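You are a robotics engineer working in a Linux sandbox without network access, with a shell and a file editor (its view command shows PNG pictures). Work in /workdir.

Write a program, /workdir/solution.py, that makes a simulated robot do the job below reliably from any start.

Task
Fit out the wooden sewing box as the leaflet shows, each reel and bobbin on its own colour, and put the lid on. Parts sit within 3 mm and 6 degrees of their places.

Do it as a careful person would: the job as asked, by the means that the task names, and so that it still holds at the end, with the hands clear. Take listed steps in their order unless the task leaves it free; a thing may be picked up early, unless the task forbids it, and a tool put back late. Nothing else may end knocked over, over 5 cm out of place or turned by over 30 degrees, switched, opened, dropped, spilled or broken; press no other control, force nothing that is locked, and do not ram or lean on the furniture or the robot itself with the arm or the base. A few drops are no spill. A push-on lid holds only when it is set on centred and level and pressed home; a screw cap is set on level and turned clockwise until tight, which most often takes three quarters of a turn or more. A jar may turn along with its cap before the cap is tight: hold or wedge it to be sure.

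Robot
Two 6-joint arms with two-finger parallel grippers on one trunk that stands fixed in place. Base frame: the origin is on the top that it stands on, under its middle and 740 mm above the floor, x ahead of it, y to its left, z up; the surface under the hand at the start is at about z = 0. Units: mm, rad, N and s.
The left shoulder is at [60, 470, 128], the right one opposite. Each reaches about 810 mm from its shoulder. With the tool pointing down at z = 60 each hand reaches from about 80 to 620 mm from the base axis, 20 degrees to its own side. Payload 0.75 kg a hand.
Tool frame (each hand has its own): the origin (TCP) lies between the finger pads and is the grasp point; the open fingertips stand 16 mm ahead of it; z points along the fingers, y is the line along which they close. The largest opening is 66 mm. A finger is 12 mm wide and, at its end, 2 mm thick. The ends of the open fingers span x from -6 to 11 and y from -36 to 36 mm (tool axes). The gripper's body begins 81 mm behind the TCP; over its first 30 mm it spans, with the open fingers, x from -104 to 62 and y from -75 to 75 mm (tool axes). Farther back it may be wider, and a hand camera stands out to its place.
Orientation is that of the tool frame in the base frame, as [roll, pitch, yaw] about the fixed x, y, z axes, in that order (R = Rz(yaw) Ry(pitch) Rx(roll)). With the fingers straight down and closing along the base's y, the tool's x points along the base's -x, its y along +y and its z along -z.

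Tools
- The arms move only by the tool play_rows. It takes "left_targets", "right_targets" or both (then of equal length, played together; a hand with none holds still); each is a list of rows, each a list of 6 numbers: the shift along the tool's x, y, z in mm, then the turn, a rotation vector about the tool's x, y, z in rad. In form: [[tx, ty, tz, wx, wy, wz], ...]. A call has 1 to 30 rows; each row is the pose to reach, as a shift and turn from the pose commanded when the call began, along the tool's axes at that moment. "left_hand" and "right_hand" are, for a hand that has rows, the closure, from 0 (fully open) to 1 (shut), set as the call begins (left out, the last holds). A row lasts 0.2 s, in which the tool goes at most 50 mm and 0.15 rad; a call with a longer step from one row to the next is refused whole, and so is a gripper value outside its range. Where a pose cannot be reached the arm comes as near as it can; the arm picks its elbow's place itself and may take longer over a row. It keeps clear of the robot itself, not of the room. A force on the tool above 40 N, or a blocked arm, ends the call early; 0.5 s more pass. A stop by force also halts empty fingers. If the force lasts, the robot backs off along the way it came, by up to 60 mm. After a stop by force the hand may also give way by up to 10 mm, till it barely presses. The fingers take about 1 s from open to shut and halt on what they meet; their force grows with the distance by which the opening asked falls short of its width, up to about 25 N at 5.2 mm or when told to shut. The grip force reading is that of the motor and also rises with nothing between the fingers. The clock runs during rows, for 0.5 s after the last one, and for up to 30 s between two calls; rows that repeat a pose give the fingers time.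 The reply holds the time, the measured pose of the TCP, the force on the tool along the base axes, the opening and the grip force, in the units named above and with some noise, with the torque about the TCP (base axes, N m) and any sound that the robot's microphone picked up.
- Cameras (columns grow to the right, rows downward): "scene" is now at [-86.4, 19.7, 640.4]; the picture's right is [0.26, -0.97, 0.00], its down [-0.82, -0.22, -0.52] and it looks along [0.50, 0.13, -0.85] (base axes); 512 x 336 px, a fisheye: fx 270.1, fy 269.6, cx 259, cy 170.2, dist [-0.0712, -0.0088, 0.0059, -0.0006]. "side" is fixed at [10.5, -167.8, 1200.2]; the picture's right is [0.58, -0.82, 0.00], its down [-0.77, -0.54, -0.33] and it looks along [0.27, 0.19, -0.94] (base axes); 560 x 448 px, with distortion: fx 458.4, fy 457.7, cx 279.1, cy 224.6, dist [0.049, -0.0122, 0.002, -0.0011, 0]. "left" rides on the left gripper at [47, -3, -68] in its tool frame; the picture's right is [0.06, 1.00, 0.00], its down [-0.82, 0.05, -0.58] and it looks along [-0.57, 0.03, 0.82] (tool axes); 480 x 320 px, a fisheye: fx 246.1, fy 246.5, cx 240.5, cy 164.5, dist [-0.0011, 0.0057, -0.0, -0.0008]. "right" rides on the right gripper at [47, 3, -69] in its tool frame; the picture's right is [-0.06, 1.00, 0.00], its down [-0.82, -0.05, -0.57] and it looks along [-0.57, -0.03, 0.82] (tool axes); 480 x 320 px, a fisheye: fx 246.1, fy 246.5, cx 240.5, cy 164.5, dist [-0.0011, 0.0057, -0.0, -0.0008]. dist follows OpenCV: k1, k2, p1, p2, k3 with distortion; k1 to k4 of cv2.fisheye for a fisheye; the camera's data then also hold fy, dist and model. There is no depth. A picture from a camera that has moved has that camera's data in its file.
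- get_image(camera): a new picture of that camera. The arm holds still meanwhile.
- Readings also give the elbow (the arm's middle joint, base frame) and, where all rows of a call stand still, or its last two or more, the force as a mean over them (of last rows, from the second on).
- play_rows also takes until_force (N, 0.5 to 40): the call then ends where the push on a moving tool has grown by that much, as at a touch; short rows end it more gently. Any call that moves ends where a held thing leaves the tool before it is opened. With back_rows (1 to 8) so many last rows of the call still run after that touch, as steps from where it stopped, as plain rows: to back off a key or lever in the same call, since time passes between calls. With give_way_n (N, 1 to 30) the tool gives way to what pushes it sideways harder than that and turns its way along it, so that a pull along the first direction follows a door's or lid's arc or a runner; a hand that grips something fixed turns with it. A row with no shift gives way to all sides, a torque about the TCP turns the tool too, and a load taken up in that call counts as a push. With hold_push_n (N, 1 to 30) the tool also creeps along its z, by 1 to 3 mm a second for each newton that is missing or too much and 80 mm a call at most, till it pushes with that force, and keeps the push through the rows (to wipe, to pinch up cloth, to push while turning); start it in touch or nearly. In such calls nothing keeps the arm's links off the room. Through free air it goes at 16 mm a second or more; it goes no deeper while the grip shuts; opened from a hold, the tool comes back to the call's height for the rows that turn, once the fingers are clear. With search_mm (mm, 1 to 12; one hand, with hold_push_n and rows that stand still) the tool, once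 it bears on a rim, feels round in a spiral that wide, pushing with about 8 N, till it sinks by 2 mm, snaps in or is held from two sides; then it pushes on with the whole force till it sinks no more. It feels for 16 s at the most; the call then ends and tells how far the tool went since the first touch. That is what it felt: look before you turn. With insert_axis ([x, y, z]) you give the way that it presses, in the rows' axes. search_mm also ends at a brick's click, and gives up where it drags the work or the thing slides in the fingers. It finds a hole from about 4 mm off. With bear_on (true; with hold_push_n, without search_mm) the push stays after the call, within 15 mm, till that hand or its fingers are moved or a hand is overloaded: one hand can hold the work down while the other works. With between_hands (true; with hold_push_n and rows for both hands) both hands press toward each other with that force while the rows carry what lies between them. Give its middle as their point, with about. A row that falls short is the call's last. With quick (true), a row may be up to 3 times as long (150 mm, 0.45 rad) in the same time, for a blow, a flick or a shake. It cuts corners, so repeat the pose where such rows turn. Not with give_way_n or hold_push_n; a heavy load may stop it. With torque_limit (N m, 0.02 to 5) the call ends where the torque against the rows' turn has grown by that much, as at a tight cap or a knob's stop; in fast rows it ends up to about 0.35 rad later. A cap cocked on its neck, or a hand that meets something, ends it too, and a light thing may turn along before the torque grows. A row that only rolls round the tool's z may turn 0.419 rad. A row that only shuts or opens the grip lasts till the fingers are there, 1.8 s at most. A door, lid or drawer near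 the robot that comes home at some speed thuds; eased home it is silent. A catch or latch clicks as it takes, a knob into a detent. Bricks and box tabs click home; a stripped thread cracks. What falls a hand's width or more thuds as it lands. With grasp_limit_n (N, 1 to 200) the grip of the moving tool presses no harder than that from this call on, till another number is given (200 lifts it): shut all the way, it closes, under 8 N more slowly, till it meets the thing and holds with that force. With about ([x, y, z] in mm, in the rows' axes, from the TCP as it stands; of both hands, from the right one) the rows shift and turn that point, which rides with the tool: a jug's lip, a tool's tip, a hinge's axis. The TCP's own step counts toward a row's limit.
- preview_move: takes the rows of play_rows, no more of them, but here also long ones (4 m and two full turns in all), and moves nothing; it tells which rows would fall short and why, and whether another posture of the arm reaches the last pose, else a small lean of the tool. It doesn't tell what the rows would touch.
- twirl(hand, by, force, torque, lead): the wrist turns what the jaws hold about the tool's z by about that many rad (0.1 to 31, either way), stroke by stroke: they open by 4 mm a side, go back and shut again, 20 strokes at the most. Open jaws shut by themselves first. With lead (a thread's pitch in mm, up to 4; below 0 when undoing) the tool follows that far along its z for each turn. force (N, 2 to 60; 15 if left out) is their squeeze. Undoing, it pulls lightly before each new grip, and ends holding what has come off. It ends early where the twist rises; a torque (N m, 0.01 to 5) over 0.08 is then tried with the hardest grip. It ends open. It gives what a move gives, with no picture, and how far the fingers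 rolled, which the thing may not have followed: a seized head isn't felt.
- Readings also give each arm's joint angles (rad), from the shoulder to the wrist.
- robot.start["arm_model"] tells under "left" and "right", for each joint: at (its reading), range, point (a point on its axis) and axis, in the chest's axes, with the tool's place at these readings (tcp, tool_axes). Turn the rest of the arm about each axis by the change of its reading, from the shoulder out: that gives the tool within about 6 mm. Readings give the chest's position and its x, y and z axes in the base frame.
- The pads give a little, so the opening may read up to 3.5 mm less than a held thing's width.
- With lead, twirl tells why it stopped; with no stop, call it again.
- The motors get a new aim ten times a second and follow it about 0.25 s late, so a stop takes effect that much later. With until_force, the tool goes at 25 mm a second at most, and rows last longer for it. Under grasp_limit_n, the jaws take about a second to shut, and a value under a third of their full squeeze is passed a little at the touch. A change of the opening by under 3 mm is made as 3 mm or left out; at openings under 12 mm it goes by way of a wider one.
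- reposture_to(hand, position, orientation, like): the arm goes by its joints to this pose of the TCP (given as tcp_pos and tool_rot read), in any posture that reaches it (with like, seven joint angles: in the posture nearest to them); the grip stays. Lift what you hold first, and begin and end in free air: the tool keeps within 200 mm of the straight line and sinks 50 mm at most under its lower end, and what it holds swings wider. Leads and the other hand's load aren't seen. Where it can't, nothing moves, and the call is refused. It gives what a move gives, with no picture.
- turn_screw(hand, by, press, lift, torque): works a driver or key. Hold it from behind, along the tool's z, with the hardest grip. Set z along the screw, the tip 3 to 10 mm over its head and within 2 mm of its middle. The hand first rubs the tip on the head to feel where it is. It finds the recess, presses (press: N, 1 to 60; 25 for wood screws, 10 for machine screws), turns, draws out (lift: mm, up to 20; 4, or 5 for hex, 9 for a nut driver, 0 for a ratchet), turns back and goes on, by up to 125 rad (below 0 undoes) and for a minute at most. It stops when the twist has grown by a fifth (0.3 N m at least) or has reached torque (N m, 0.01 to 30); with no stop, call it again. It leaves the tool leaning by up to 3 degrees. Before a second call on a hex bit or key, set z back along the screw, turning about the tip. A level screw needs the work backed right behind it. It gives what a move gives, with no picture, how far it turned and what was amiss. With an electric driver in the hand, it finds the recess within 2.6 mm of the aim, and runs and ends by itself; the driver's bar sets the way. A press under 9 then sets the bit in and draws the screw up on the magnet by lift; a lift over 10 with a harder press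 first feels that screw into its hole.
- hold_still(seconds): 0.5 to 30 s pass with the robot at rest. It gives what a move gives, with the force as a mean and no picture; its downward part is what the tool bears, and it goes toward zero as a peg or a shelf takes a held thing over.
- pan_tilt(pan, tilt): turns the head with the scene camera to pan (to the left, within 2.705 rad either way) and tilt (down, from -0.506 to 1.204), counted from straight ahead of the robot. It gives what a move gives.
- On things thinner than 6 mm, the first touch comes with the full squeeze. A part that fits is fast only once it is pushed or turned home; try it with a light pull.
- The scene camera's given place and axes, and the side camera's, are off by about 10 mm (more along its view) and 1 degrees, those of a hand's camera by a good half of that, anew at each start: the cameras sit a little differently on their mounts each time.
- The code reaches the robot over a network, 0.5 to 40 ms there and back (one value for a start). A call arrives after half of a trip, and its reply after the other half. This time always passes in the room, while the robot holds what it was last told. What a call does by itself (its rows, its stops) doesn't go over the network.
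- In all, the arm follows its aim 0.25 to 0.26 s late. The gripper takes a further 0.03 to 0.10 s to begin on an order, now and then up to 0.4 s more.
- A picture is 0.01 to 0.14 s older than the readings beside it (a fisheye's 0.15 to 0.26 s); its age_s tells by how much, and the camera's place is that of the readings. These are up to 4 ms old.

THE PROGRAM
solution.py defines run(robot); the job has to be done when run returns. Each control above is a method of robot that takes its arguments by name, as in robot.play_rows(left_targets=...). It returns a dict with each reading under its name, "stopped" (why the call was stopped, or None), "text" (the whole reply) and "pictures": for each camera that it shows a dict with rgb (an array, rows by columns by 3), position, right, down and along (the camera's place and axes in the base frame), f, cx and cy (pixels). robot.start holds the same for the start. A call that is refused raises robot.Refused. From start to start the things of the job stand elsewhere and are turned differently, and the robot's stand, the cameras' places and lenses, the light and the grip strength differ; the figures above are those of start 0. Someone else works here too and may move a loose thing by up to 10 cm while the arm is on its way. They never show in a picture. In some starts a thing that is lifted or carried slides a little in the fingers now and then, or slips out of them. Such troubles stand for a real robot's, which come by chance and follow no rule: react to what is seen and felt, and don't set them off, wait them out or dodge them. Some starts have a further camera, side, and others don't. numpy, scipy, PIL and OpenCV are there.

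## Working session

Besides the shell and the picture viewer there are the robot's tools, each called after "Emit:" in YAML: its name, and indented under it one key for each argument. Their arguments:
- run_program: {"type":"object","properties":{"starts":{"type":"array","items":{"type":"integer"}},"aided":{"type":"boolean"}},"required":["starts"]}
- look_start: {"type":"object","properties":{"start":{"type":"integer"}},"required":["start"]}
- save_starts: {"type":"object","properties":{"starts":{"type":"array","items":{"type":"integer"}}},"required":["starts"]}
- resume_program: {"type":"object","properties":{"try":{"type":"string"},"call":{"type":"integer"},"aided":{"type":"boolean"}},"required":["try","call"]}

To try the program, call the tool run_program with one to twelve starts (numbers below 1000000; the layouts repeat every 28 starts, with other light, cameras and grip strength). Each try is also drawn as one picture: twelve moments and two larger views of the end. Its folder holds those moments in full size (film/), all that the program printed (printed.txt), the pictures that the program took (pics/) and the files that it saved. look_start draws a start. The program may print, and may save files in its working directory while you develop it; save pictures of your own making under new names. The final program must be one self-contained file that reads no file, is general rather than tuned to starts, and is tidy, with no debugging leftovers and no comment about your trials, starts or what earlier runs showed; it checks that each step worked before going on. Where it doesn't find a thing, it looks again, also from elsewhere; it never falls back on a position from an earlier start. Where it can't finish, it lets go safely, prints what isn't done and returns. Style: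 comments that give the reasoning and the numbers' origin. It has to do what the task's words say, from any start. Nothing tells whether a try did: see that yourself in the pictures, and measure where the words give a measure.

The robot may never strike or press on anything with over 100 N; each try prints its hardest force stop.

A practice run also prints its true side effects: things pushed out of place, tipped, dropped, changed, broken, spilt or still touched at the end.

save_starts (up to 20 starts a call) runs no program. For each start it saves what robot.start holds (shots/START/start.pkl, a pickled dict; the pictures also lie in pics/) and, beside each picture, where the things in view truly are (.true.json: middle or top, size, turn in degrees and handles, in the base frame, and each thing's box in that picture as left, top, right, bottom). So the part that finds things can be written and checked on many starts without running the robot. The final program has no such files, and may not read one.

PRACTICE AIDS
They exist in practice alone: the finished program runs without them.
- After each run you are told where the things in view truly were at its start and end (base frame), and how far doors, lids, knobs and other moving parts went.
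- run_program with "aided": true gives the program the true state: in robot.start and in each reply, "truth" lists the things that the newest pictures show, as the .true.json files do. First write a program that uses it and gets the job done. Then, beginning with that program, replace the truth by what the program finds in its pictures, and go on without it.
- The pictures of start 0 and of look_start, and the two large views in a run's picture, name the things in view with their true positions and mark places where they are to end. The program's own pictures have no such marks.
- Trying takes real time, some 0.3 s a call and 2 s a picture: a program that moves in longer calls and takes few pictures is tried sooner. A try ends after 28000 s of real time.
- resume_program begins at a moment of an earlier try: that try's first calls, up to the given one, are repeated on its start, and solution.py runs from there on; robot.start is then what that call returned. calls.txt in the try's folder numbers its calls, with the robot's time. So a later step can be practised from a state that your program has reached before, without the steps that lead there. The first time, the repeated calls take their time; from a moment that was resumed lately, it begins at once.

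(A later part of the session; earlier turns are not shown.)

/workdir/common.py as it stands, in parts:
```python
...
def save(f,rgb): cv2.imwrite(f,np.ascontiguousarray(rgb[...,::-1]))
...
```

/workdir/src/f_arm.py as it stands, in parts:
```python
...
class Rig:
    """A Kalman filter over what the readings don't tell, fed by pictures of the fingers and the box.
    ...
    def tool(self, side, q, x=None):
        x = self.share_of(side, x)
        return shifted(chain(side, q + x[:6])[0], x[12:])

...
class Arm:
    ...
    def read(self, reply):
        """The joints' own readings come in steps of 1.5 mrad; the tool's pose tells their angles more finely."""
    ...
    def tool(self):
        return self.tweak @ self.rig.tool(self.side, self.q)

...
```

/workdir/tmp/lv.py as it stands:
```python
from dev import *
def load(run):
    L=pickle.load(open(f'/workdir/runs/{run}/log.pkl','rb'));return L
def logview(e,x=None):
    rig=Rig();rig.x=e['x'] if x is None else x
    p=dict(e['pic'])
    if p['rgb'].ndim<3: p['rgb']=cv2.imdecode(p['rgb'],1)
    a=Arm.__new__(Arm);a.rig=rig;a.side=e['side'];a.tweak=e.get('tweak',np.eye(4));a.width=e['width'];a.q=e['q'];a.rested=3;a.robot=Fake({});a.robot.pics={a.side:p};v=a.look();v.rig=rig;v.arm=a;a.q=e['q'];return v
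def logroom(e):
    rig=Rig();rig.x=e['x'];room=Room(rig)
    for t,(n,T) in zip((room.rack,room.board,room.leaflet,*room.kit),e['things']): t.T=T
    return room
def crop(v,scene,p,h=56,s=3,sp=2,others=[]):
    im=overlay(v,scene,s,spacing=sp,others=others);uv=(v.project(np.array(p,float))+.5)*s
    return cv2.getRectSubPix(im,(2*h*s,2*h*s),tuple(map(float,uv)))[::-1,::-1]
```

```bash
cd /workdir; awk '/== lid/{p=1} p' runs/034_start100/notes.txt | grep -v ' load \| off \| over ' | cut -c1-130; grep -h 'sits lid' runs/03[0-4]*/notes.txt | cut -c1-80
```

```text
188 == lid right seat 0.72 [ 445.  -387.1    0. ] 0.00
189 refit lid 379 0.98 [0.5 4.2 2.5]
190 refit lid 305 0.84 [ 0.3 -0.5  0.4]
190 grasp [-1.3  0.3 -0.4] 26.80
191 spin 0.00 [0.]
193 helper 0.74
195 arrive [(329, (0.77))]
209 attempts 3
210 sits lid 1 151 0.61 0.51 1.58 1.59 0.25
212 sits lid 1 334 0.18 0.07 1.74 3.67 1.64
213 sits lid 1 334 0.18 0.07 1.74 3.67 1.64
214 sits lid 1 334 0.18 0.07 1.74 3.67 1.64
215 sits lid 1 334 0.18 0.07 1.74 3.67 1.64
216 sits lid 1 334 0.18 0.07 1.74 3.67 1.64
217 sits lid 1 334 0.18 0.07 1.74 3.67 1.64
218 sits lid 1 334 0.18 0.07 1.74 3.67 1.64
218 == lid left seat 0.09 [311.1  18.6  62.1] 0.00
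219 large lid 40 0.57 0.24 163 0.25 [-14.8 -17.3]
219 large lid 125 0.57 0.28 135 0.82 [-15.3 -15.1]
219 refit lid 286 0.24 [ 5.3 -4.2  4.3]
223 fallen 0.84 (array([295.8,   3.6,  68.3]), (0.0015602612876107896))
223 == lid left seat 0.10 [295.8   3.6  68.3] 0.00
224 refit lid 229 0.83 [0.  0.1 0.4]
225 refit lid 204 0.78 [-0.1  0.1  0.1]
225 grasp [ 0.3  0.5 -1.1] 26.80
226 spin 0.00 [0.]
228 helper 0.76
230 arrive [(375, (0.57)), (377, (0.76))]
246 attempts 3
248 sits lid 1 295 0.75 0.76 0.79 0.35 0.17
250 sits lid 2 538 0.73 0.73 0.46 1.04 0.11
251 sits lid 1 328 0.64 0.64 0.59 1.03 0.21
253 sits lid 2 485 0.75 0.75 1.03 1.20 0.15
221 sits lid 1 236 0.81 0.78 1.14 0.58 0.05
223 sits lid 2 503 0.73 0.73 0.94 1.31 0.19
240 sits lid 1 331 0.69 0.70 0.37 0.30 0.23
242 sits lid 2 526 0.73 0.73 0.71 1.03 0.12
196 sits lid 1 200 0.67 0.71 0.61 1.58 0.35
198 sits lid 2 531 0.78 0.78 0.80 0.94 0.03
195 sits lid 1 301 0.77 0.73 1.86 0.27 0.28
197 sits lid 2 528 0.72 0.71 1.09 1.19 0.17
212 sits lid 1 216 0.70 0.71 0.63 1.11 0.27
214 sits lid 2 550 0.71 0.72 0.40 1.61 0.26
200 sits lid 1 221 0.86 0.85 1.49 0.49 0.13
202 sits lid 2 509 0.72 0.68 1.11 1.26 0.19
257 sits lid 1 197 0.75 0.75 0.63 1.13 0.08
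259 sits lid 2 449 0.73 0.74 0.52 1.00 0.07
212 sits lid 1 211 0.64 0.62 0.49 1.33 0.25
214 sits lid 2 578 0.73 0.73 0.14 1.22 0.15
186 sits lid 1 130 0.81 0.79 1.09 0.72 0.07
188 sits lid 2 525 0.71 0.71 1.23 0.90 0.02
229 sits lid 1 262 0.62 0.62 0.34 1.02 0.49
231 sits lid 2 471 0.76 0.76 0.42 1.14 0.16
240 sits lid 1 203 0.69 0.68 0.77 1.27 0.28
195 sits lid 1 192 0.73 0.72 0.75 0.95 0.19
197 sits lid 2 572 0.76 0.75 0.37 1.47 0.20
204 sits lid 1 177 0.72 0.69 0.39 0.98 0.10
206 sits lid 2 516 0.74 0.74 0.47 1.03 0.12
173 sits lid 1 164 0.83 0.84 0.73 0.71 0.06
175 sits lid 2 561 0.72 0.71 1.19 0.76 0.14
168 sits lid 1 192 0.74 0.74 0.34 0.88 0.08
170 sits lid 2 572 0.73 0.73 0.51 0.92 0.11
345 sits lid 1 302 0.70 0.73 1.33 0.33 0.20
347 sits lid 2 485 0.71 0.71 0.97 1.59 0.27
302 sits lid 1 202 0.72 0.69 0.32 1.64 0.31
304 sits lid 2 522 0.71 0.71 0.32 1.17 0.11
157 sits lid 1 160 0.82 0.83 0.28 1.08 0.18
159 sits lid 2 500 0.71 0.70 0.49 1.29 0.19
210 sits lid 1 151 0.61 0.51 1.58 1.59 0.25
212 sits lid 1 334 0.18 0.07 1.74 3.67 1.64
213 sits lid 1 334 0.18 0.07 1.74 3.67 1.64
214 sits lid 1 334 0.18 0.07 1.74 3.67 1.64
215 sits lid 1 334 0.18 0.07 1.74 3.67 1.64
216 sits lid 1 334 0.18 0.07 1.74 3.67 1.64
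217 sits lid 1 334 0.18 0.07 1.74 3.67 1.64
218 sits lid 1 334 0.18 0.07 1.74 3.67 1.64
248 sits lid 1 295 0.75 0.76 0.79 0.35 0.17
250 sits lid 2 538 0.73 0.73 0.46 1.04 0.11
223 sits lid 1 180 0.72 0.70 1.16 1.04 0.17
225 sits lid 1 280 0.76 0.76 1.23 0.90 0.07
232 sits lid 1 285 0.77 0.76 0.84 0.10 0.05
234 sits lid 2 516 0.69 0.69 0.18 1.61 0.30
197 sits lid 1 274 0.74 0.74 0.20 0.24 0.17
199 sits lid 2 576 0.65 0.65 1.02 0.53 0.06
231 sits lid 1 298 0.68 0.67 1.70 0.75 0.52
233 sits lid 2 497 0.74 0.74 1.21 1.73 0.31
221 sits lid 1 224 0.67 0.67 1.18 0.72 0.07
223 sits lid 2 533 0.75 0.74 0.95 1.29 0.19
206 sits lid 1 169 0.64 0.63 0.58 0.81 0.11
208 sits lid 2 530 0.79 0.78 0.74 1.27 0.19
245 sits lid 1 213 0.70 0.67 0.46 0.97 0.08
247 sits lid 1 239 0.75 0.75 0.38 1.06 0.17
221 sits lid 1 178 0.70 0.70 1.05 1.14 0.16
223 sits lid 2 499 0.73 0.72 0.80 1.70 0.23
382 sits lid 1 272 0.78 0.76 0.97 1.27 0.21
384 sits lid 1 252 0.73 0.73 1.10 0.68 0.15
```

```bash
cd /workdir; cat > tmp/t11.py <<'E'
exec(open('tmp/lv.py').read())
L=load('034_start100')['log']
for i in range(205,232):
    e=L[i];print(i,e['side'],e['x'][30:32],'%.1f'%(e['x'][32]*57.3),[(t['name'],t['centre'],t['yaw']) for t in e['truth'] if 'box' in t['name'] or 'lid' in t['name']])
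ims=[np.clip(logview(L[i]).rgb*1.2,0,255).astype(np.uint8)[::-1,::-1] for i in (208,209,210,211,212,222)]
save('tmp/o.png',np.vstack([np.hstack(ims[:3]),np.hstack(ims[3:])]))
E
./py tmp/t11.py
```

```text
205 right [310.96  18.5 ] 0.7 [('wooden sewing box', [305.0, 16.0, 34.0], 0.0)]
206 left [311.13  18.53] 0.7 [('wooden sewing box', [305.0, 16.0, 34.0], 0.0)]
207 right [311.08  18.44] 0.7 [('wooden sewing box', [305.0, 16.0, 34.0], 0.0)]
208 left [311.23  18.47] 0.7 [('wooden sewing box', [305.0, 16.0, 34.0], 0.0)]
209 right [311.16  18.54] 0.7 [('wooden sewing box', [305.0, 16.0, 34.0], 0.0)]
210 left [311.15  18.51] 0.7 [('wooden sewing box', [305.0, 16.0, 34.0], 0.0)]
211 left [311.08  18.55] 0.7 [('wooden sewing box', [305.0, 16.0, 34.0], 0.0)]
212 left [311.08  18.55] 0.7 [('wooden sewing box', [305.0, 16.0, 34.0], 0.0)]
213 left [311.08  18.55] 0.7 [('wooden sewing box', [305.0, 16.0, 34.0], 0.0)]
214 left [311.08  18.55] 0.7 [('wooden sewing box', [305.0, 16.0, 34.0], 0.0)]
215 left [311.08  18.55] 0.7 [('wooden sewing box', [305.0, 16.0, 34.0], 0.0)]
216 left [311.08  18.55] 0.7 [('wooden sewing box', [305.0, 16.0, 34.0], 0.0)]
217 left [311.08  18.55] 0.7 [('wooden sewing box', [305.0, 16.0, 34.0], 0.0)]
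218 left [311.08  18.55] 0.7 [('wooden sewing box', [305.0, 16.0, 34.0], 0.0)]
219 left [311.05  18.66] 0.7 [('wooden sewing box', [305.0, 16.0, 34.0], 0.0)]
220 left [311.05  18.66] 0.7 [('wooden sewing box', [305.0, 16.0, 34.0], 0.0)]
221 left [311.05  18.66] 0.7 [('wooden sewing box', [305.0, 16.0, 34.0], 0.0)]
222 left [311.05  18.66] 0.7 [('wooden sewing box', [305.0, 16.0, 34.0], 0.0)]
223 left [311.05  18.66] 0.7 [('wooden sewing box', [305.0, 16.0, 34.0], 0.0)]
224 left [311.07  18.77] 0.7 [('wooden sewing box', [305.0, 16.0, 34.0], 0.0)]
225 left [311.04  18.84] 0.7 [('wooden sewing box', [305.0, 16.0, 34.0], 0.0)]
226 left [311.07  18.81] 0.7 [('wooden sewing box', [305.0, 16.0, 34.0], 0.0)]
227 right [311.06  18.85] 0.7 [('wooden sewing box', [305.0, 16.0, 34.0], 0.0)]
228 left [311.09  18.93] 0.8 [('wooden sewing box', [305.0, 16.0, 34.0], 0.0)]
229 right [311.08  18.98] 0.7 [('wooden sewing box', [305.0, 16.0, 34.0], 0.0)]
230 left [311.12  19.02] 0.8 [('wooden sewing box', [305.0, 16.0, 34.0], 0.0)]
231 right [311.12  19.02] 0.8 [('wooden sewing box', [305.0, 16.0, 34.0], 0.0)]
```

View /workdir/tmp/o.png

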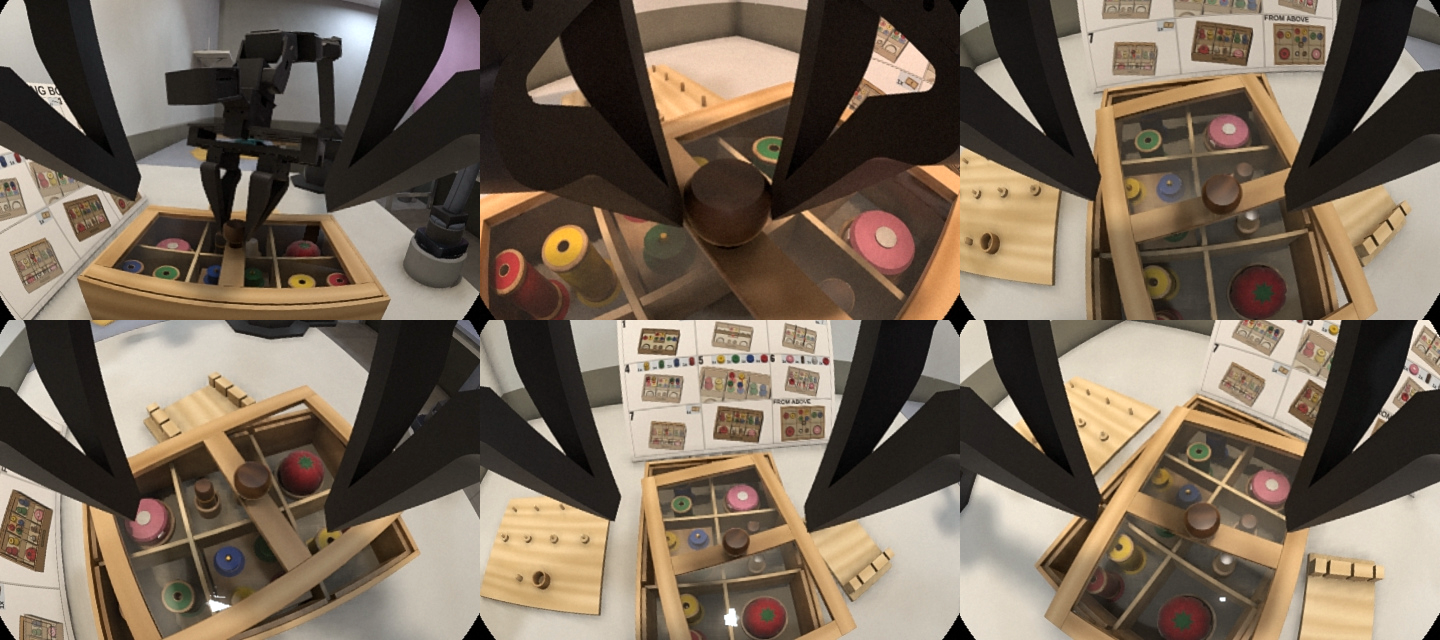

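```bash
cd /workdir; cat src/i_plan.py src/h_room.py
```

```text
# ----------------------------------------------------------------------------------------------
# Choosing a grasp
# ----------------------------------------------------------------------------------------------
# The point between the pads that takes a part: the blades' middle, 7.5 mm from their tips.
PAD = np.array([3.0, 0.0, 9.0])
# A carried part's underside passes 12 mm over the box's rim.
CARRY_LEVEL = RIM + 12
TILTS = np.array([0, 8, -8, 16, -16, 24, -24, 32, -32, 40, -40, 46, -46, 52]) * DEG


def opening_to_take(room, span):
    return min(span + room.gap, FULL_OPENING)


def opening_to_leave(span):
    return span + 4


def above(T, thing_T):
    """The tool's pose T, raised till the part that it holds at thing_T can be carried."""
    return T + np.outer([0, 0, 1, 0], [0, 0, 0, 1]) * max(CARRY_LEVEL - thing_T[2, 3], 25)


def way_in(T):
    """The step that takes a tool at T 1 mm higher without moving it across its pads."""
    way = UP - T[:3, 1] * T[2, 1]
    return way / max(way[2], 0.5)


def grasps(part, holds=None, tilts=TILTS, shallow=False):
    """Poses of the tool on a part [grasp, alike, 4, 4] and their costs.

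    Poses that are alike differ by a turn of the part that makes no difference to it.
    A shallow grasp, 4 mm nearer to the tips, keeps them off the table under a lying part."""
    if part.round:
        spins = [np.arange(24) * np.pi / 12]
    else:
        spins = [(a, a + np.pi) for a in (np.arange(12) * np.pi / 12 if part is LID else (0,))]
    poses, costs = [], []
    for rank, (x, z) in enumerate(holds or part.holds):
        for tilt in tilts:
            R = pointing(0, tilt)
            G = pose((x, 0, z) - R @ (PAD + 4 * UP * shallow), R)
            poses += [[flat_pose(0, 0, 0, a) @ G for a in alike] for alike in spins]
            # The camera measures a held part best from a little to the side.
            costs += [12 * (tilt - 3 * DEG) ** 2 * (2 if tilt < 0 else 1) + (abs(x) / 15 if x else rank)] * len(spins)
    return np.array(poses), np.array(costs)


def span_of(part, G):
    """How much of a part lies between the pads of a tool at G, in the part's axes."""
    return part.height if abs(G[2, 1]) > 0.7 else part.width


def end_grasps(part):
    """As grasps, with the pads on a lying part's two ends."""
    turns = [rot((k * np.pi / 2, 0, 0)) for k in (-1, 1)]
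    ends = [pose(UP * part.height / 2 - R @ (PAD + 4 * UP * (part.width < 25)), R) for R in turns]
    return np.array([[flat_pose(0, 0, 0, a) @ G for a in np.arange(36) * np.pi / 18] for G in ends]), np.zeros(2)


def edge_grasps(part):
    """As grasps, with the fingertips on a lying divider's two long edges, 1 mm short of its far face."""
    turns = [rot((-np.pi / 2, 0, 0)) @ rot((0, 0, a)) for a in (0, np.pi)]
    places = np.linspace(-1, 1, 9) * (part.half_length - 12)
    poses = [pose((x, 1, part.height / 2) - R @ (PAD[0], 0, 16.5), R) for x in places for R in turns]
    return np.array([[G, flat_pose(0, 0, 0, np.pi) @ G] for G in poses]), np.repeat(np.abs(places) / 15, 2)


def squared(part, T):
    """A round part's pose, spun so that its y axis is level: pads that close along y are level then."""
    if not part.round or lean(T) < 0.05:
        return T
    y = unit(np.cross(UP, T[:3, 2]))
    return pose(T[:3, 3], np.stack([np.cross(y, T[:3, 2]), y, T[:3, 2]], 1))


def pose_costs(room, side, tools, thing, thing_T, opening, more=(), lenient=False, stretch=0):
    """What speaks against each of many tool poses at a part; infinite where the arm can't work so.

    stretch weighs against a straight elbow, with which the tool jumps about by 2.5 mm from aim to aim.
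    A plan that is under way is judged leniently, so that each new measurement doesn't upset it."""
    T = tools.reshape(-1, 4, 4)
    lifted = above(T, thing_T)
    q, q_lifted = room.rig.joints(side, T), room.rig.joints(side, lifted)
    spare = np.minimum(slack(side, q), slack(side, q_lifted))
    for refused_side, refused in room.refused:
        alike = (norm(T[:, :3, 3] - refused[:3, 3], axis=1) < 20) & (norm(T[:, :3, :3] - refused[:3, :3], axis=(1, 2)) < 0.4)
        spare[alike & (side == refused_side)] = -1
    cost, ok = np.full(len(T), np.inf), np.flatnonzero(spare > (0 if lenient else 0.02))
    if len(ok):
        d = room.hand_distances(side, T[ok], q[ok], hand_balls(opening), [thing], more)
        # As a folded arm lifts, its elbow swings back toward the wall; that gets 5 mm more.
        links = link_balls(side, lifted[ok], q_lifted[ok])
        d = np.hstack([d] + [clearances(wall.shape, wall.T, *links) - 5 for wall in room.walls.values()])
        cost[ok] = (np.maximum(7 - d, 0) ** 2).sum(1) / 5 + np.maximum(20 - d, 0).sum(1) / 100
        cost[ok] += 150 * np.maximum(0.2 - spare[ok], 0) ** 2 + 0.05 * q[ok, 5] ** 2
        cost[ok] += stretch * np.maximum(1.25 - q[ok, 2], 0) ** 2 + 20 * np.minimum(q[ok, 1] + 0.35, 0) ** 2
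        cost[ok[d.min(1) < (-1.5 if lenient else 0.5) - room.daring]] = np.inf
    return cost.reshape(tools.shape[:-2])


def leave_costs(room, side, tools, thing, goal, onto, span, lenient=False):
    """What speaks against each of many tool poses for leaving a thing at goal."""
    part, opening = thing.shape, opening_to_leave(span)
    if onto != "seat":
        return pose_costs(room, side, tools, thing, goal, opening, lenient=lenient)
    stretch = 12 if part.round else 25 if part is LID else 50
    return pose_costs(room, side, tools, thing, goal, opening, lenient=lenient, stretch=stretch) \
        + 40 * lean(goal) + 2 * (goal[2, 3] - thing.seat[2, 3] - part.leaves[0][2, 3])


class Plan:
    """Take a thing with the tool at take (in the thing's axes), and bring it to goal with the tool at leave.

    There it is fitted in its "seat", set on the "table", or passed to the other "hand"."""

    def __init__(self, cost, side, span, take, leave, goal, onto):
        self.cost, self.side, self.span = cost, side, span
        self.take, self.leave, self.goal, self.onto = take, leave, goal, onto


def plans(room, thing, start, goals, onto, sides=("left", "right"), more=(), among=None):
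    """The ways to bring a thing from start to one of the goals in one grasp, the best first."""
    part, found, lying = thing.shape, [], lean(start) > 1
    G, base = among or grasps(part, shallow=lying and part.width < 25)
    flip, span = pose((0, 0, part.height), rot((np.pi, 0, 0))), span_of(part, G[0, 0])
    for side in sides:
        for turn in (np.eye(4), flip) if part.flips and lying else (np.eye(4),):
            take = pose_costs(room, side, start @ turn @ G, thing, start, opening_to_take(room, span), more)
            ok = np.flatnonzero(np.isfinite(take.min(1)))
            for goal in goals if len(ok) else ():
                leave = leave_costs(room, side, goal @ G[ok], thing, goal, onto, span)
                for i, row in zip(ok, leave + base[ok, None] / (1 if onto == "seat" else 4)):
                    k = take[i].argmin()
                    found += [Plan(take[i, k] + row[j], side, span, turn @ G[i, k], G[i, j], goal, onto)
                              for j in np.argsort(row)[:2] if np.isfinite(row[j])]
    return sorted(found, key=lambda p: p.cost)


def seat_goals(room, thing):
    return [room.rig.box() @ thing.seat @ leave for leave in thing.shape.leaves]


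def cheapest(options):
    return options[0].cost if options else np.inf


def free_spots(room, thing, sides, count):
    """Places on the table with room for the hand round them, which these arms reach at their ease."""
    spots = np.array([(x, y, 30.0) for x in range(140, 480, 20) for y in range(-320, 500, 20)])
    room_left = room.distances(spots[:, None], np.array([40.0]), [thing])[:, 1:].min(1)
    cost = np.where(room_left > thing.shape.width / 2 - 10, (30 - room_left) / 10, np.inf)
    for side in sides:
        cost += np.maximum(np.abs(norm((spots - SHOULDER[side])[:, :2], axis=1) - 390) - 70, 0) / 25
    chosen = []
    while len(chosen) < count and np.isfinite(cost.min()):
        chosen.append(spots[cost.argmin(), :2])
        cost[norm(spots[:, :2] - chosen[-1], axis=1) < 55] = np.inf
    return chosen


def by_table(room, thing, start, side, count=6):
    """The best first move for standing a round part on the table, from where this arm can seat it."""
    best, seat = None, seat_goals(room, thing)
    goals = [flat_pose(*p) for p in free_spots(room, thing, {side, "left" if start[1, 3] > 0 else "right"}, count)]
    firsts = plans(room, thing, start, goals, "table")
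    for goal in goals:
        first = next((p for p in firsts if p.goal is goal), None)
        if first and (best is None or first.cost < best.cost):
            first.cost += cheapest(plans(room, thing, goal, seat, "seat", [side])) + 6
            best = first if best is None or first.cost < best.cost else best
    return [best] if best and np.isfinite(best.cost) else []


def by_turning(room, thing, start):
    """The best move for laying a lying part down where, and pointing so that, it can be stood up."""
    part, side = thing.shape, "left" if start[1, 3] > -30 else "right"
    steep, goals = grasps(part, tilts=TILTS[-5:], shallow=part.width < 25), []
    for p in free_spots(room, thing, [side], 5):
        for yaw in np.arange(8) * np.pi / 4:
            goal = flat_pose(*p, part.width / 2, yaw) @ pose((-part.height / 2, 0, 0), rot((0, np.pi / 2, 0)))
            goals.append((cheapest(plans(room, thing, goal, [flat_pose(*p)], "table", [side], among=steep)), goal))
    holds = [(0, part.height * k) for k in (0.5, 0.3, 0.7)[:3 if part.height > 30 else 1]]
    across, found = grasps(part, holds, np.add.outer((-90, 90), np.arange(-48, 49, 4)).ravel() * DEG, part.width < 25), []
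    for later, goal in sorted(goals, key=lambda g: g[0])[:6]:
        for among in (across, end_grasps(part)) if np.isfinite(later) else ():
            for plan in plans(room, thing, start, [goal], "table", among=among)[:1]:
                plan.cost += later
                found.append(plan)
    return sorted(found, key=lambda p: p.cost)


def by_hand(room, thing, start, side):
    """The best first move for passing a divider in the air to the arm on this side."""
    part, giver, best = thing.shape, "left" if side == "right" else "right", None
    goals = [flat_pose(x, 0, CARRY_LEVEL + 20, np.pi / 2) for x in (260, 330, 400)]
    ends = grasps(part, [(k * (part.half_length - 22), part.holds[0][1]) for k in (-1, 1)])
    firsts = plans(room, thing, start, goals, "hand", [giver], among=ends) if lean(start) < 1 else []
    if not firsts:
        # One hand has its edges and the other is to have its faces: it is passed lying over halfway.
        goals = [flat_pose(x, 0, CARRY_LEVEL + 30) @ pose(R=rot((k * 40 * DEG, 0, 0))) for x in (300, 380) for k in (-1, 1)]
        firsts = plans(room, thing, start, goals, "hand", [giver], among=edge_grasps(part))
    # The giver has to lean well away toward its own side, to leave room for the taker.
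    away = np.sign(SHOULDER[giver][1])
    for first in sorted(firsts, key=lambda p: p.cost - 0.2 * away * apply(p.goal @ p.leave, (0, 0, -100))[1])[:14]:
        T = first.goal @ first.leave
        figure = arm_figure(giver, T, room.rig.joints(giver, T), opening_to_leave(first.span))
        first.cost += cheapest(plans(room, thing, first.goal, seat_goals(room, thing), "seat", [side], [figure]))
        best = first if best is None or first.cost < best.cost else best
    return [best] if best and np.isfinite(best.cost) else []


def next_move(room, thing):
    """The best next move that brings a thing toward its seat, or None."""
    part, start, seats = thing.shape, squared(thing.shape, thing.T), seat_goals(room, thing)
    options = plans(room, thing, start, seats, "seat")[:1] if lean(start) < (0.1 if part.round else 1) else []
    G, base = grasps(part)
    ease = {side: min((leave_costs(room, side, seat @ G, thing, seat, "seat", part.width).min(1) + base).min() for seat in seats)
            for side in SHOULDER}
    for side in sorted(ease, key=ease.get):
        # A second grasp is a risk of its own: it pays only if it eases the seating by much.
        if ease[side] + 10 < cheapest(options) and part is not LID:
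            options += by_table(room, thing, start, side) if part.round else by_hand(room, thing, start, side)
            options.sort(key=lambda p: p.cost)
    if not options and part.round:
        options = by_turning(room, thing, start) if lean(start) > 1 else plans(room, thing, start, seats, "seat")
    return options[0] if options else None


# ----------------------------------------------------------------------------------------------
# What stands in the room, and how near to it a pose takes the arm
# ----------------------------------------------------------------------------------------------
def hand_balls(opening):
    """Balls (x, y, z, radius) that cover the hand; those of the body hold 10 mm to spare."""
    balls = []
    for h in (0, 4, 9, 14, 20, 27, 34, 42, 50, 62, 75):
        k = min(h, 50)
        for x in np.linspace(-1.7 - 0.365 * k, 8.5 + 0.2 * k + 0.3 * (h - k), 3 + k // 12):
            for y in (0.1 * k, 2 + 0.45 * k):
                balls += [(x, sign * (opening / 2 + y), 16.5 - h, 0) for sign in (-1, 1)]
    balls += [(x, y, -98, 27) for x in (-12, 12) for y in (-58, -29, 0, 29, 58)]
    balls += [(46, 0, -82, 30), (-76, -12, -122, 42), (-76, 12, -122, 42), (-35, 0, -130, 45), (0, 0, -145, 50)]
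    return np.array(balls, float)


def link_balls(side, T, q):
    """Balls that cover the wrist, the forearm and the upper arm for each pose T with joints q.

    The upper arm is a crook, whose corner stands out behind the robot when the arm folds."""
    c, s, cos, sin = np.cos(q[:, 0]), np.sin(q[:, 0]), np.cos(q[:, 1]), np.sin(q[:, 1])
    corner, across = SHOULDER[side] + UPPER_ARM * np.c_[sin * c, sin * s, cos], 30 * np.c_[-s, c, 0 * c]
    elbow, wrist = corner + ELBOW_OUT * np.c_[cos * c, cos * s, -sin], T[:, :3, 3] - HAND * T[:, :3, 2]
    centres = [wrist + k * (elbow - wrist) for k in (0, 0.25, 0.5, 0.75, 1)] + [(corner + SHOULDER[side]) / 2]
    return np.stack(centres + [corner + across, corner - across], 1), np.array([50.0] * 6 + [32] * 2)


def arm_figure(side, T, q, opening):
    """An arm with its tool at T as a shape, for the other arm to see and to keep clear of."""
    s, sizes = Shape(), [((-30, 30), (-76, 76), (-118, -80)), ((20, 64), (-20, 20), (-110, -62)),
                         ((-105, 45), (-35, 35), (-165, -92)), ((-35, 35), (-35, 35), (-235, -160))]
    for low, high in ((0, 10), (10, 22), (22, 36), (36, 50), (50, 90)):
        h = min(high, 55)
        sizes += [((-2 - 0.365 * h, 9 + 0.2 * h), sorted((k * opening / 2, k * (opening / 2 + 2 + 0.45 * h))),
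                   (17 - high, 17 - low)) for k in (-1, 1)]
    for size in sizes:
        s.block(*size, BLACK, 1, False).solid(*size)
    for x, y, z in apply(inv(T), link_balls(side, T[None], q[None])[0][0]):
        s.post(x, y, (z - 40, z + 40), 40)
    return s, T


def outline_balls(part):
    """Points round the underside and the top of a part."""
    if part.round:
        a = np.arange(8) * np.pi / 4
        ring = part.width / 2 * np.c_[np.cos(a), np.sin(a)]
    else:
        x, y = part.solids[0][3:5]
        ring = np.array([(i, j) for i in np.linspace(-x, x, 13) for j in np.linspace(-y, y, 2 + int(y / 15))])
    return np.array([(*p, z, 0) for p in ring for z in (0, 2 * part.solids[0][5])])


def clearances(shape, T, P, radii):
    """For each set of balls in P (sets x balls x 3), its distance from each solid of a shape, up to 30 mm."""
    S, Q = np.array(shape.solids), apply(inv(T), np.nan_to_num(P))
    half = S[:, 3:6] + S[:, 6:] * (1, 1, 0)
    reach = radii[:, None] + 30
    sets, balls = np.nonzero(((Q > (S[:, :3] - half).min(0) - reach) & (Q < (S[:, :3] + half).max(0) + reach)).all(2))
    result = np.full((len(P), len(S)), 30.0)
    if len(sets):
        x, y, z = (np.abs(Q[sets, balls, k:k + 1] - S[:, k]).astype(np.float32) - S[:, k + 3].astype(np.float32)
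                   for k in range(3))
        level = np.hypot(np.maximum(x, 0), np.maximum(y, 0)) + np.minimum(np.maximum(x, y), 0) - S[:, 6].astype(np.float32)
        d = np.hypot(np.maximum(level, 0), np.maximum(z, 0)) + np.minimum(np.maximum(level, z), 0)
        which, first = np.unique(sets, return_index=True)
        result[which] = np.minimum(np.minimum.reduceat(d - radii[balls, None], first), 30)
    return result


class Room:
    def __init__(self, rig):
        self.rig, self.kit = rig, kit()
        self.box, self.rack = Thing("box", BOX), Thing("rack", RACK)
        self.board, self.leaflet = Thing("board", BOARD), Thing("leaflet", LEAFLET)
        self.walls, self.refused = {}, []
        # By how many mm the fingers open wider than a part, and a plan may cut into the hand's spare room.
        self.gap, self.daring = 15, 0
        # The table, and the mast of the robot's head, which leans back from its foot.
        self.ground = Shape().solid((-900, 900), (-900, 900), (-100, 0))
        self.ground.post(10, 0, (0, 130), 52).post(-20, 0, (0, 700), 45)
        self.feet = Shape().turned(10, 0, [(52, 0), (52, 30), (30, 30), (30, 300), (0, 300)], BLACK, 1)
        for x, y, _ in SHOULDER.values():
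            self.feet.post(x, y, (0, 8), 102).post(x, y, (0, 75), 67).post(x, y, (0, 190), 62)
            self.feet.turned(x, y, [(102, 0), (102, 8), (67, 8), (62, 190), (0, 190)], BLACK, 1)

    def things(self, but=()):
        """All things whose places are known; what sits in the box goes with it."""
        self.box.T = self.rig.box()
        for thing in self.kit:
            if thing.seated:
                thing.T = self.box.T @ thing.seat
        return [t for t in (self.box, self.rack, self.board, self.leaflet, *self.walls.values(), *self.kit)
                if t.T is not None and t not in but]

    def scene(self, but=()):
        return [(t.shape, t.T) for t in self.things(but)]

    def distances(self, P, radii, but=(), more=()):
        scene = [(self.ground, np.eye(4)), *self.scene(but), *more]
        return np.hstack([clearances(shape, T, P, radii) for shape, T in scene])

    def hand_distances(self, side, T, q, balls, but=(), more=()):
        """The distance from every solid for each pose T of a hand covered by these balls."""
        P, (links, radii) = placed(T, balls[:, :3]), link_balls(side, T, q)
        return np.c_[self.distances(np.concatenate([P, links], 1), np.r_[balls[:, 3], radii], but, more),
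                     clearances(self.feet, np.eye(4), P, balls[:, 3])]
```

```bash
cd /workdir; cat > tmp/t11.py <<'E'
exec(open('tmp/lv.py').read())
for r in ('034_start100','034_start102','034_start103','034_start105'):
  L=load(r)['log'];print(r)
  k=[i for i in range(len(L)) if L[i]['held']=='lid' or L[i]['tag']=='lid']
  last=None
  for i in range(k[0],len(L)):
    e=L[i];rig=Rig();rig.x=e['x'];T=e['tweak']@rig.tool(e['side'],e['q'])
    if e['seated'][-1] and not L[i-1]['seated'][-1]:
        for j in (i-2,i-1,i):
            e=L[j];T=e['tweak']@rig.tool(e['side'],e['q']);print(j,e['side'],T[:3,3],T[:3,2],e['width'],e['held'])
E
./py tmp/t11.py
```

```text
034_start100
207 right [311.19  20.06  97.76] [ 0.13  0.24 -0.96] 26.8 lid
208 left [307.25 186.34 200.22] [ 0.   -0.7  -0.71] 66.0 None
209 right [311.67  20.62  96.3 ] [ 0.14  0.25 -0.96] 31.9 None
244 left [311.33  18.52  96.98] [ 0.03 -0.15 -0.99] 26.8 lid
245 right [ 314.66 -149.97  199.69] [-0.03  0.7  -0.71] 66.0 None
246 left [311.34  18.52  97.08] [ 0.03 -0.15 -0.99] 31.9 None
034_start102
220 right [285.41  -9.8   97.1 ] [-0.05  0.03 -1.  ] 27.0 lid
221 left [440.27 132.71 222.8 ] [-0.52 -0.48 -0.71] 66.0 None
222 right [287.29 -10.57  96.68] [-0.04  0.03 -1.  ] 32.1 None
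034_start103
228 right [324.17  44.84  98.26] [ 0.1   0.26 -0.96] 26.9 lid
229 left [432.16 119.63 188.04] [-0.58 -0.41 -0.71] 65.8 None
230 right [324.76  43.13  95.79] [ 0.1   0.26 -0.96] 32.0 None
034_start105
192 right [246.19  44.92  96.85] [-0.06  0.27 -0.96] 27.0 lid
193 left [222.91 174.15 192.27] [ 0.12 -0.7  -0.71] 65.8 None
194 right [246.09  44.92  96.85] [-0.06  0.27 -0.96] 32.2 None
```

```bash
cd /workdir; sed -n '/== short divider/,/attempts/p' runs/034_start96/notes.txt | head -50 | cut -c1-160; grep -l "left the tool" runs/*/notes.txt; ls tmp/*.py
```

```text
 37 == short divider right hand 5.27 [ 247.9 -144.3    8. ] 0.00
 38 check tape measure 0.89 0.90
 38 refit short divider 48 1.00 [ 0.9 -2.   0.4]
 39 refit short divider 92 0.57 [-1.2  0.1 -0.4]
 39 grasp [ 0.1 -0.8  0. ] 3.10
 39 TROUBLE stopped in row 5 (right hand): the held thing left the tool; the commanded pose is now the measured one
 43 fallen 0.74 (array([ 254. , -146.9,   -3. ]), (0.00990665897631088))
 43 == short divider right hand 9.27 [ 254.  -146.9   -3. ] 0.01
 44 check tape measure 0.90 0.90
 44 refit short divider 48 0.85 [ 0.1 -0.3  0.7]
 45 refit short divider 53 0.36 [-0.7  1.7  1.7]
 45 grasp [-0.4 -0.2 -2.1] 3.10
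 46 load 25 0.60 0.89 [-0.1  0.1 -3.1 -0.   5.1  0.1] w 3.10
 46 stands [(166, (0.94)), (166, (0.93))]
 47 load 15 0.73 0.73 [-0.   0.1 -0.1  0.1  0.1 -0.1] w 3.10
 48 refit short divider 43 0.35 [-0.  -0.8  0. ]
 49 refit short divider 49 0.31 [ 0.6 -0.9 -0. ]
 50 refit short divider 69 0.35 [ 0.6 -1.  -0. ]
 50 TROUBLE the other hand can't take the short divider
 51 load 14 0.57 0.79 [ 1.8 -0.  -2.4  0.4  0.3 -0.1] w 3.10
 52 load 13 0.77 0.77 [-0.   0.1  0.  -0.2  0.   0.1] w 3.10
 53 refit short divider 42 0.38 [ 1.  -0.6  0. ]
 54 refit short divider 81 0.25 [ 0.1 -0.1  0.1]
 54 grasp [-0.5  0.1  0.6] 3.10
 55 load 65 0.20 0.58 [ -2.5  -0.5  -4.1  -0.3 -11.3  -0.1] w 3.10
 55 spin 0.88 [0.9]
 56 load 63 0.37 0.72 [-0.3  0.5 -0.2 -0.3  0.6  0.1] w 3.10
 57 helper 0.78
 59 load 202 0.64 0.64 [-0.9  0.3 -4.3  0.5  4.8  0.1] w 3.10
 59 arrive [(1367, (0.84)), (956, (0.78))]
 61 load 211 0.60 0.60 [-0.4  0.2  0.5 -0.2 -0.4  0.2] w 3.10
 61 off [-1.7  0.1 60.4] [-0.1  0.6 -0.3] [-0.1 -0.9  2.4]
 61 over 61.37
 63 load 212 0.69 0.69 [-0.4 -0.3 -0.1  0.4 -0.5  0.2] w 3.10
 63 off [ 1.   0.2 48.1] [ 0.3  0.1 -0.1] [3.  2.4 2.3]
 65 load 198 0.66 0.66 [-0.1 -0.   0.   0.1 -0.   0.2] w 3.10
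 65 off [ 0.6  0.1 38.1] [0.2 0.  0.1] [ 5.1 -1.6  3.9]
 65 off [ 0.6  0.1 38.1] [0.2 0.  0.1] [ 5.1 -1.6  3.9]
 67 load 136 0.78 0.78 [ 0.2  0.2 -0.  -0.1 -0.2 -0.3] w 3.10
 67 off [ 1.  -1.   2.3] [-0.4 -0.2  0. ] [ 2.   3.7 15. ]
 69 load 145 0.80 0.80 [-0.  -0.2 -0.2  0.1 -0.1  0.1] w 3.10
 69 off [ 1.2 -1.   4.3] [-0.3  0.   0. ] [ 2.7 -0.9  0.3]
 71 load 155 0.79 0.79 [ 0.   0.   0.1 -0.1  0.  -0.1] w 3.10
 71 off [ 1.  -0.6  9.8] [-0.8 -0.4 -0. ] [ 3.5 -1.6 -2.6]
 73 load 129 0.77 0.77 [-0.3  0.1  0.1 -0.  -0.2  0. ] w 3.10
 73 off [ 0.8 -1.2  2.1] [-0.8 -0.2 -0. ] [ 7.3 -1.2 12.7]
 75 load 204 0.64 0.64 [ 0.4 -0.  -0.3 -0.1  0.1 -0.1] w 3.10
 75 off [ 2.3  0.3 62.6] [ 0.1 -0.1  0.4] [ 0.7 -0.2  2.4]
 75 over 62.82
 77 load 212 0.71 0.71 [-0.1 -0.1  0.2  0.1  0.   0.2] w 3.10
runs/026_start5/notes.txt
runs/034_start96/notes.txt
tmp/a1.py
tmp/a2.py
tmp/a3.py
tmp/a4.py
tmp/a5.py
tmp/b1.py
tmp/b2.py
tmp/b3.py
tmp/ba0.py
tmp/ba1.py
tmp/ba2.py
tmp/balib.py
tmp/boxm.py
tmp/c1.py
tmp/c10.py
tmp/c11.py
tmp/c12.py
tmp/c13.py
tmp/c2.py
tmp/c3.py
tmp/c4.py
tmp/c5.py
tmp/c6.py
tmp/c7.py
tmp/c8.py
tmp/c9.py
tmp/cal0.py
tmp/colchk.py
tmp/d1.py
tmp/d2.py
tmp/d3.py
tmp/d4.py
tmp/d5.py
tmp/e1.py
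tmp/e2.py
tmp/e3.py
tmp/e4.py
tmp/e50.py
tmp/e51.py
tmp/ed.py
tmp/f1.py
tmp/f2.py
tmp/f3.py
tmp/f4.py
tmp/f5.py
tmp/f6.py
tmp/f7.py
tmp/g1.py
tmp/g2.py
tmp/h1.py
tmp/h2.py
tmp/k1.py
tmp/k2.py
tmp/k3.py
tmp/k4.py
tmp/k5.py
tmp/kin.py
tmp/lv.py
tmp/ml.py
tmp/n1.py
tmp/n2.py
tmp/n3.py
tmp/n4.py
tmp/n5.py
tmp/o.py
tmp/p.py
tmp/p1.py
tmp/p2.py
tmp/p3.py
tmp/p4.py
tmp/p5.py
tmp/p6.py
tmp/p7.py
tmp/pl1.py
tmp/pl2.py
tmp/pl3.py
tmp/plot.py
tmp/q.py
tmp/q1.py
tmp/q2.py
tmp/r1.py
tmp/r2.py
tmp/s1.py
tmp/s2.py
tmp/s3.py
tmp/sc.py
tmp/sl.py
tmp/t.py
tmp/t0.py
tmp/t1.py
tmp/t10.py
tmp/t11.py
tmp/t2.py
tmp/t3.py
tmp/t4.py
tmp/t5.py
tmp/t6.py
tmp/t7.py
tmp/t8.py
tmp/t9.py
tmp/up.py
tmp/v.py
tmp/w1.py
tmp/w2.py
```

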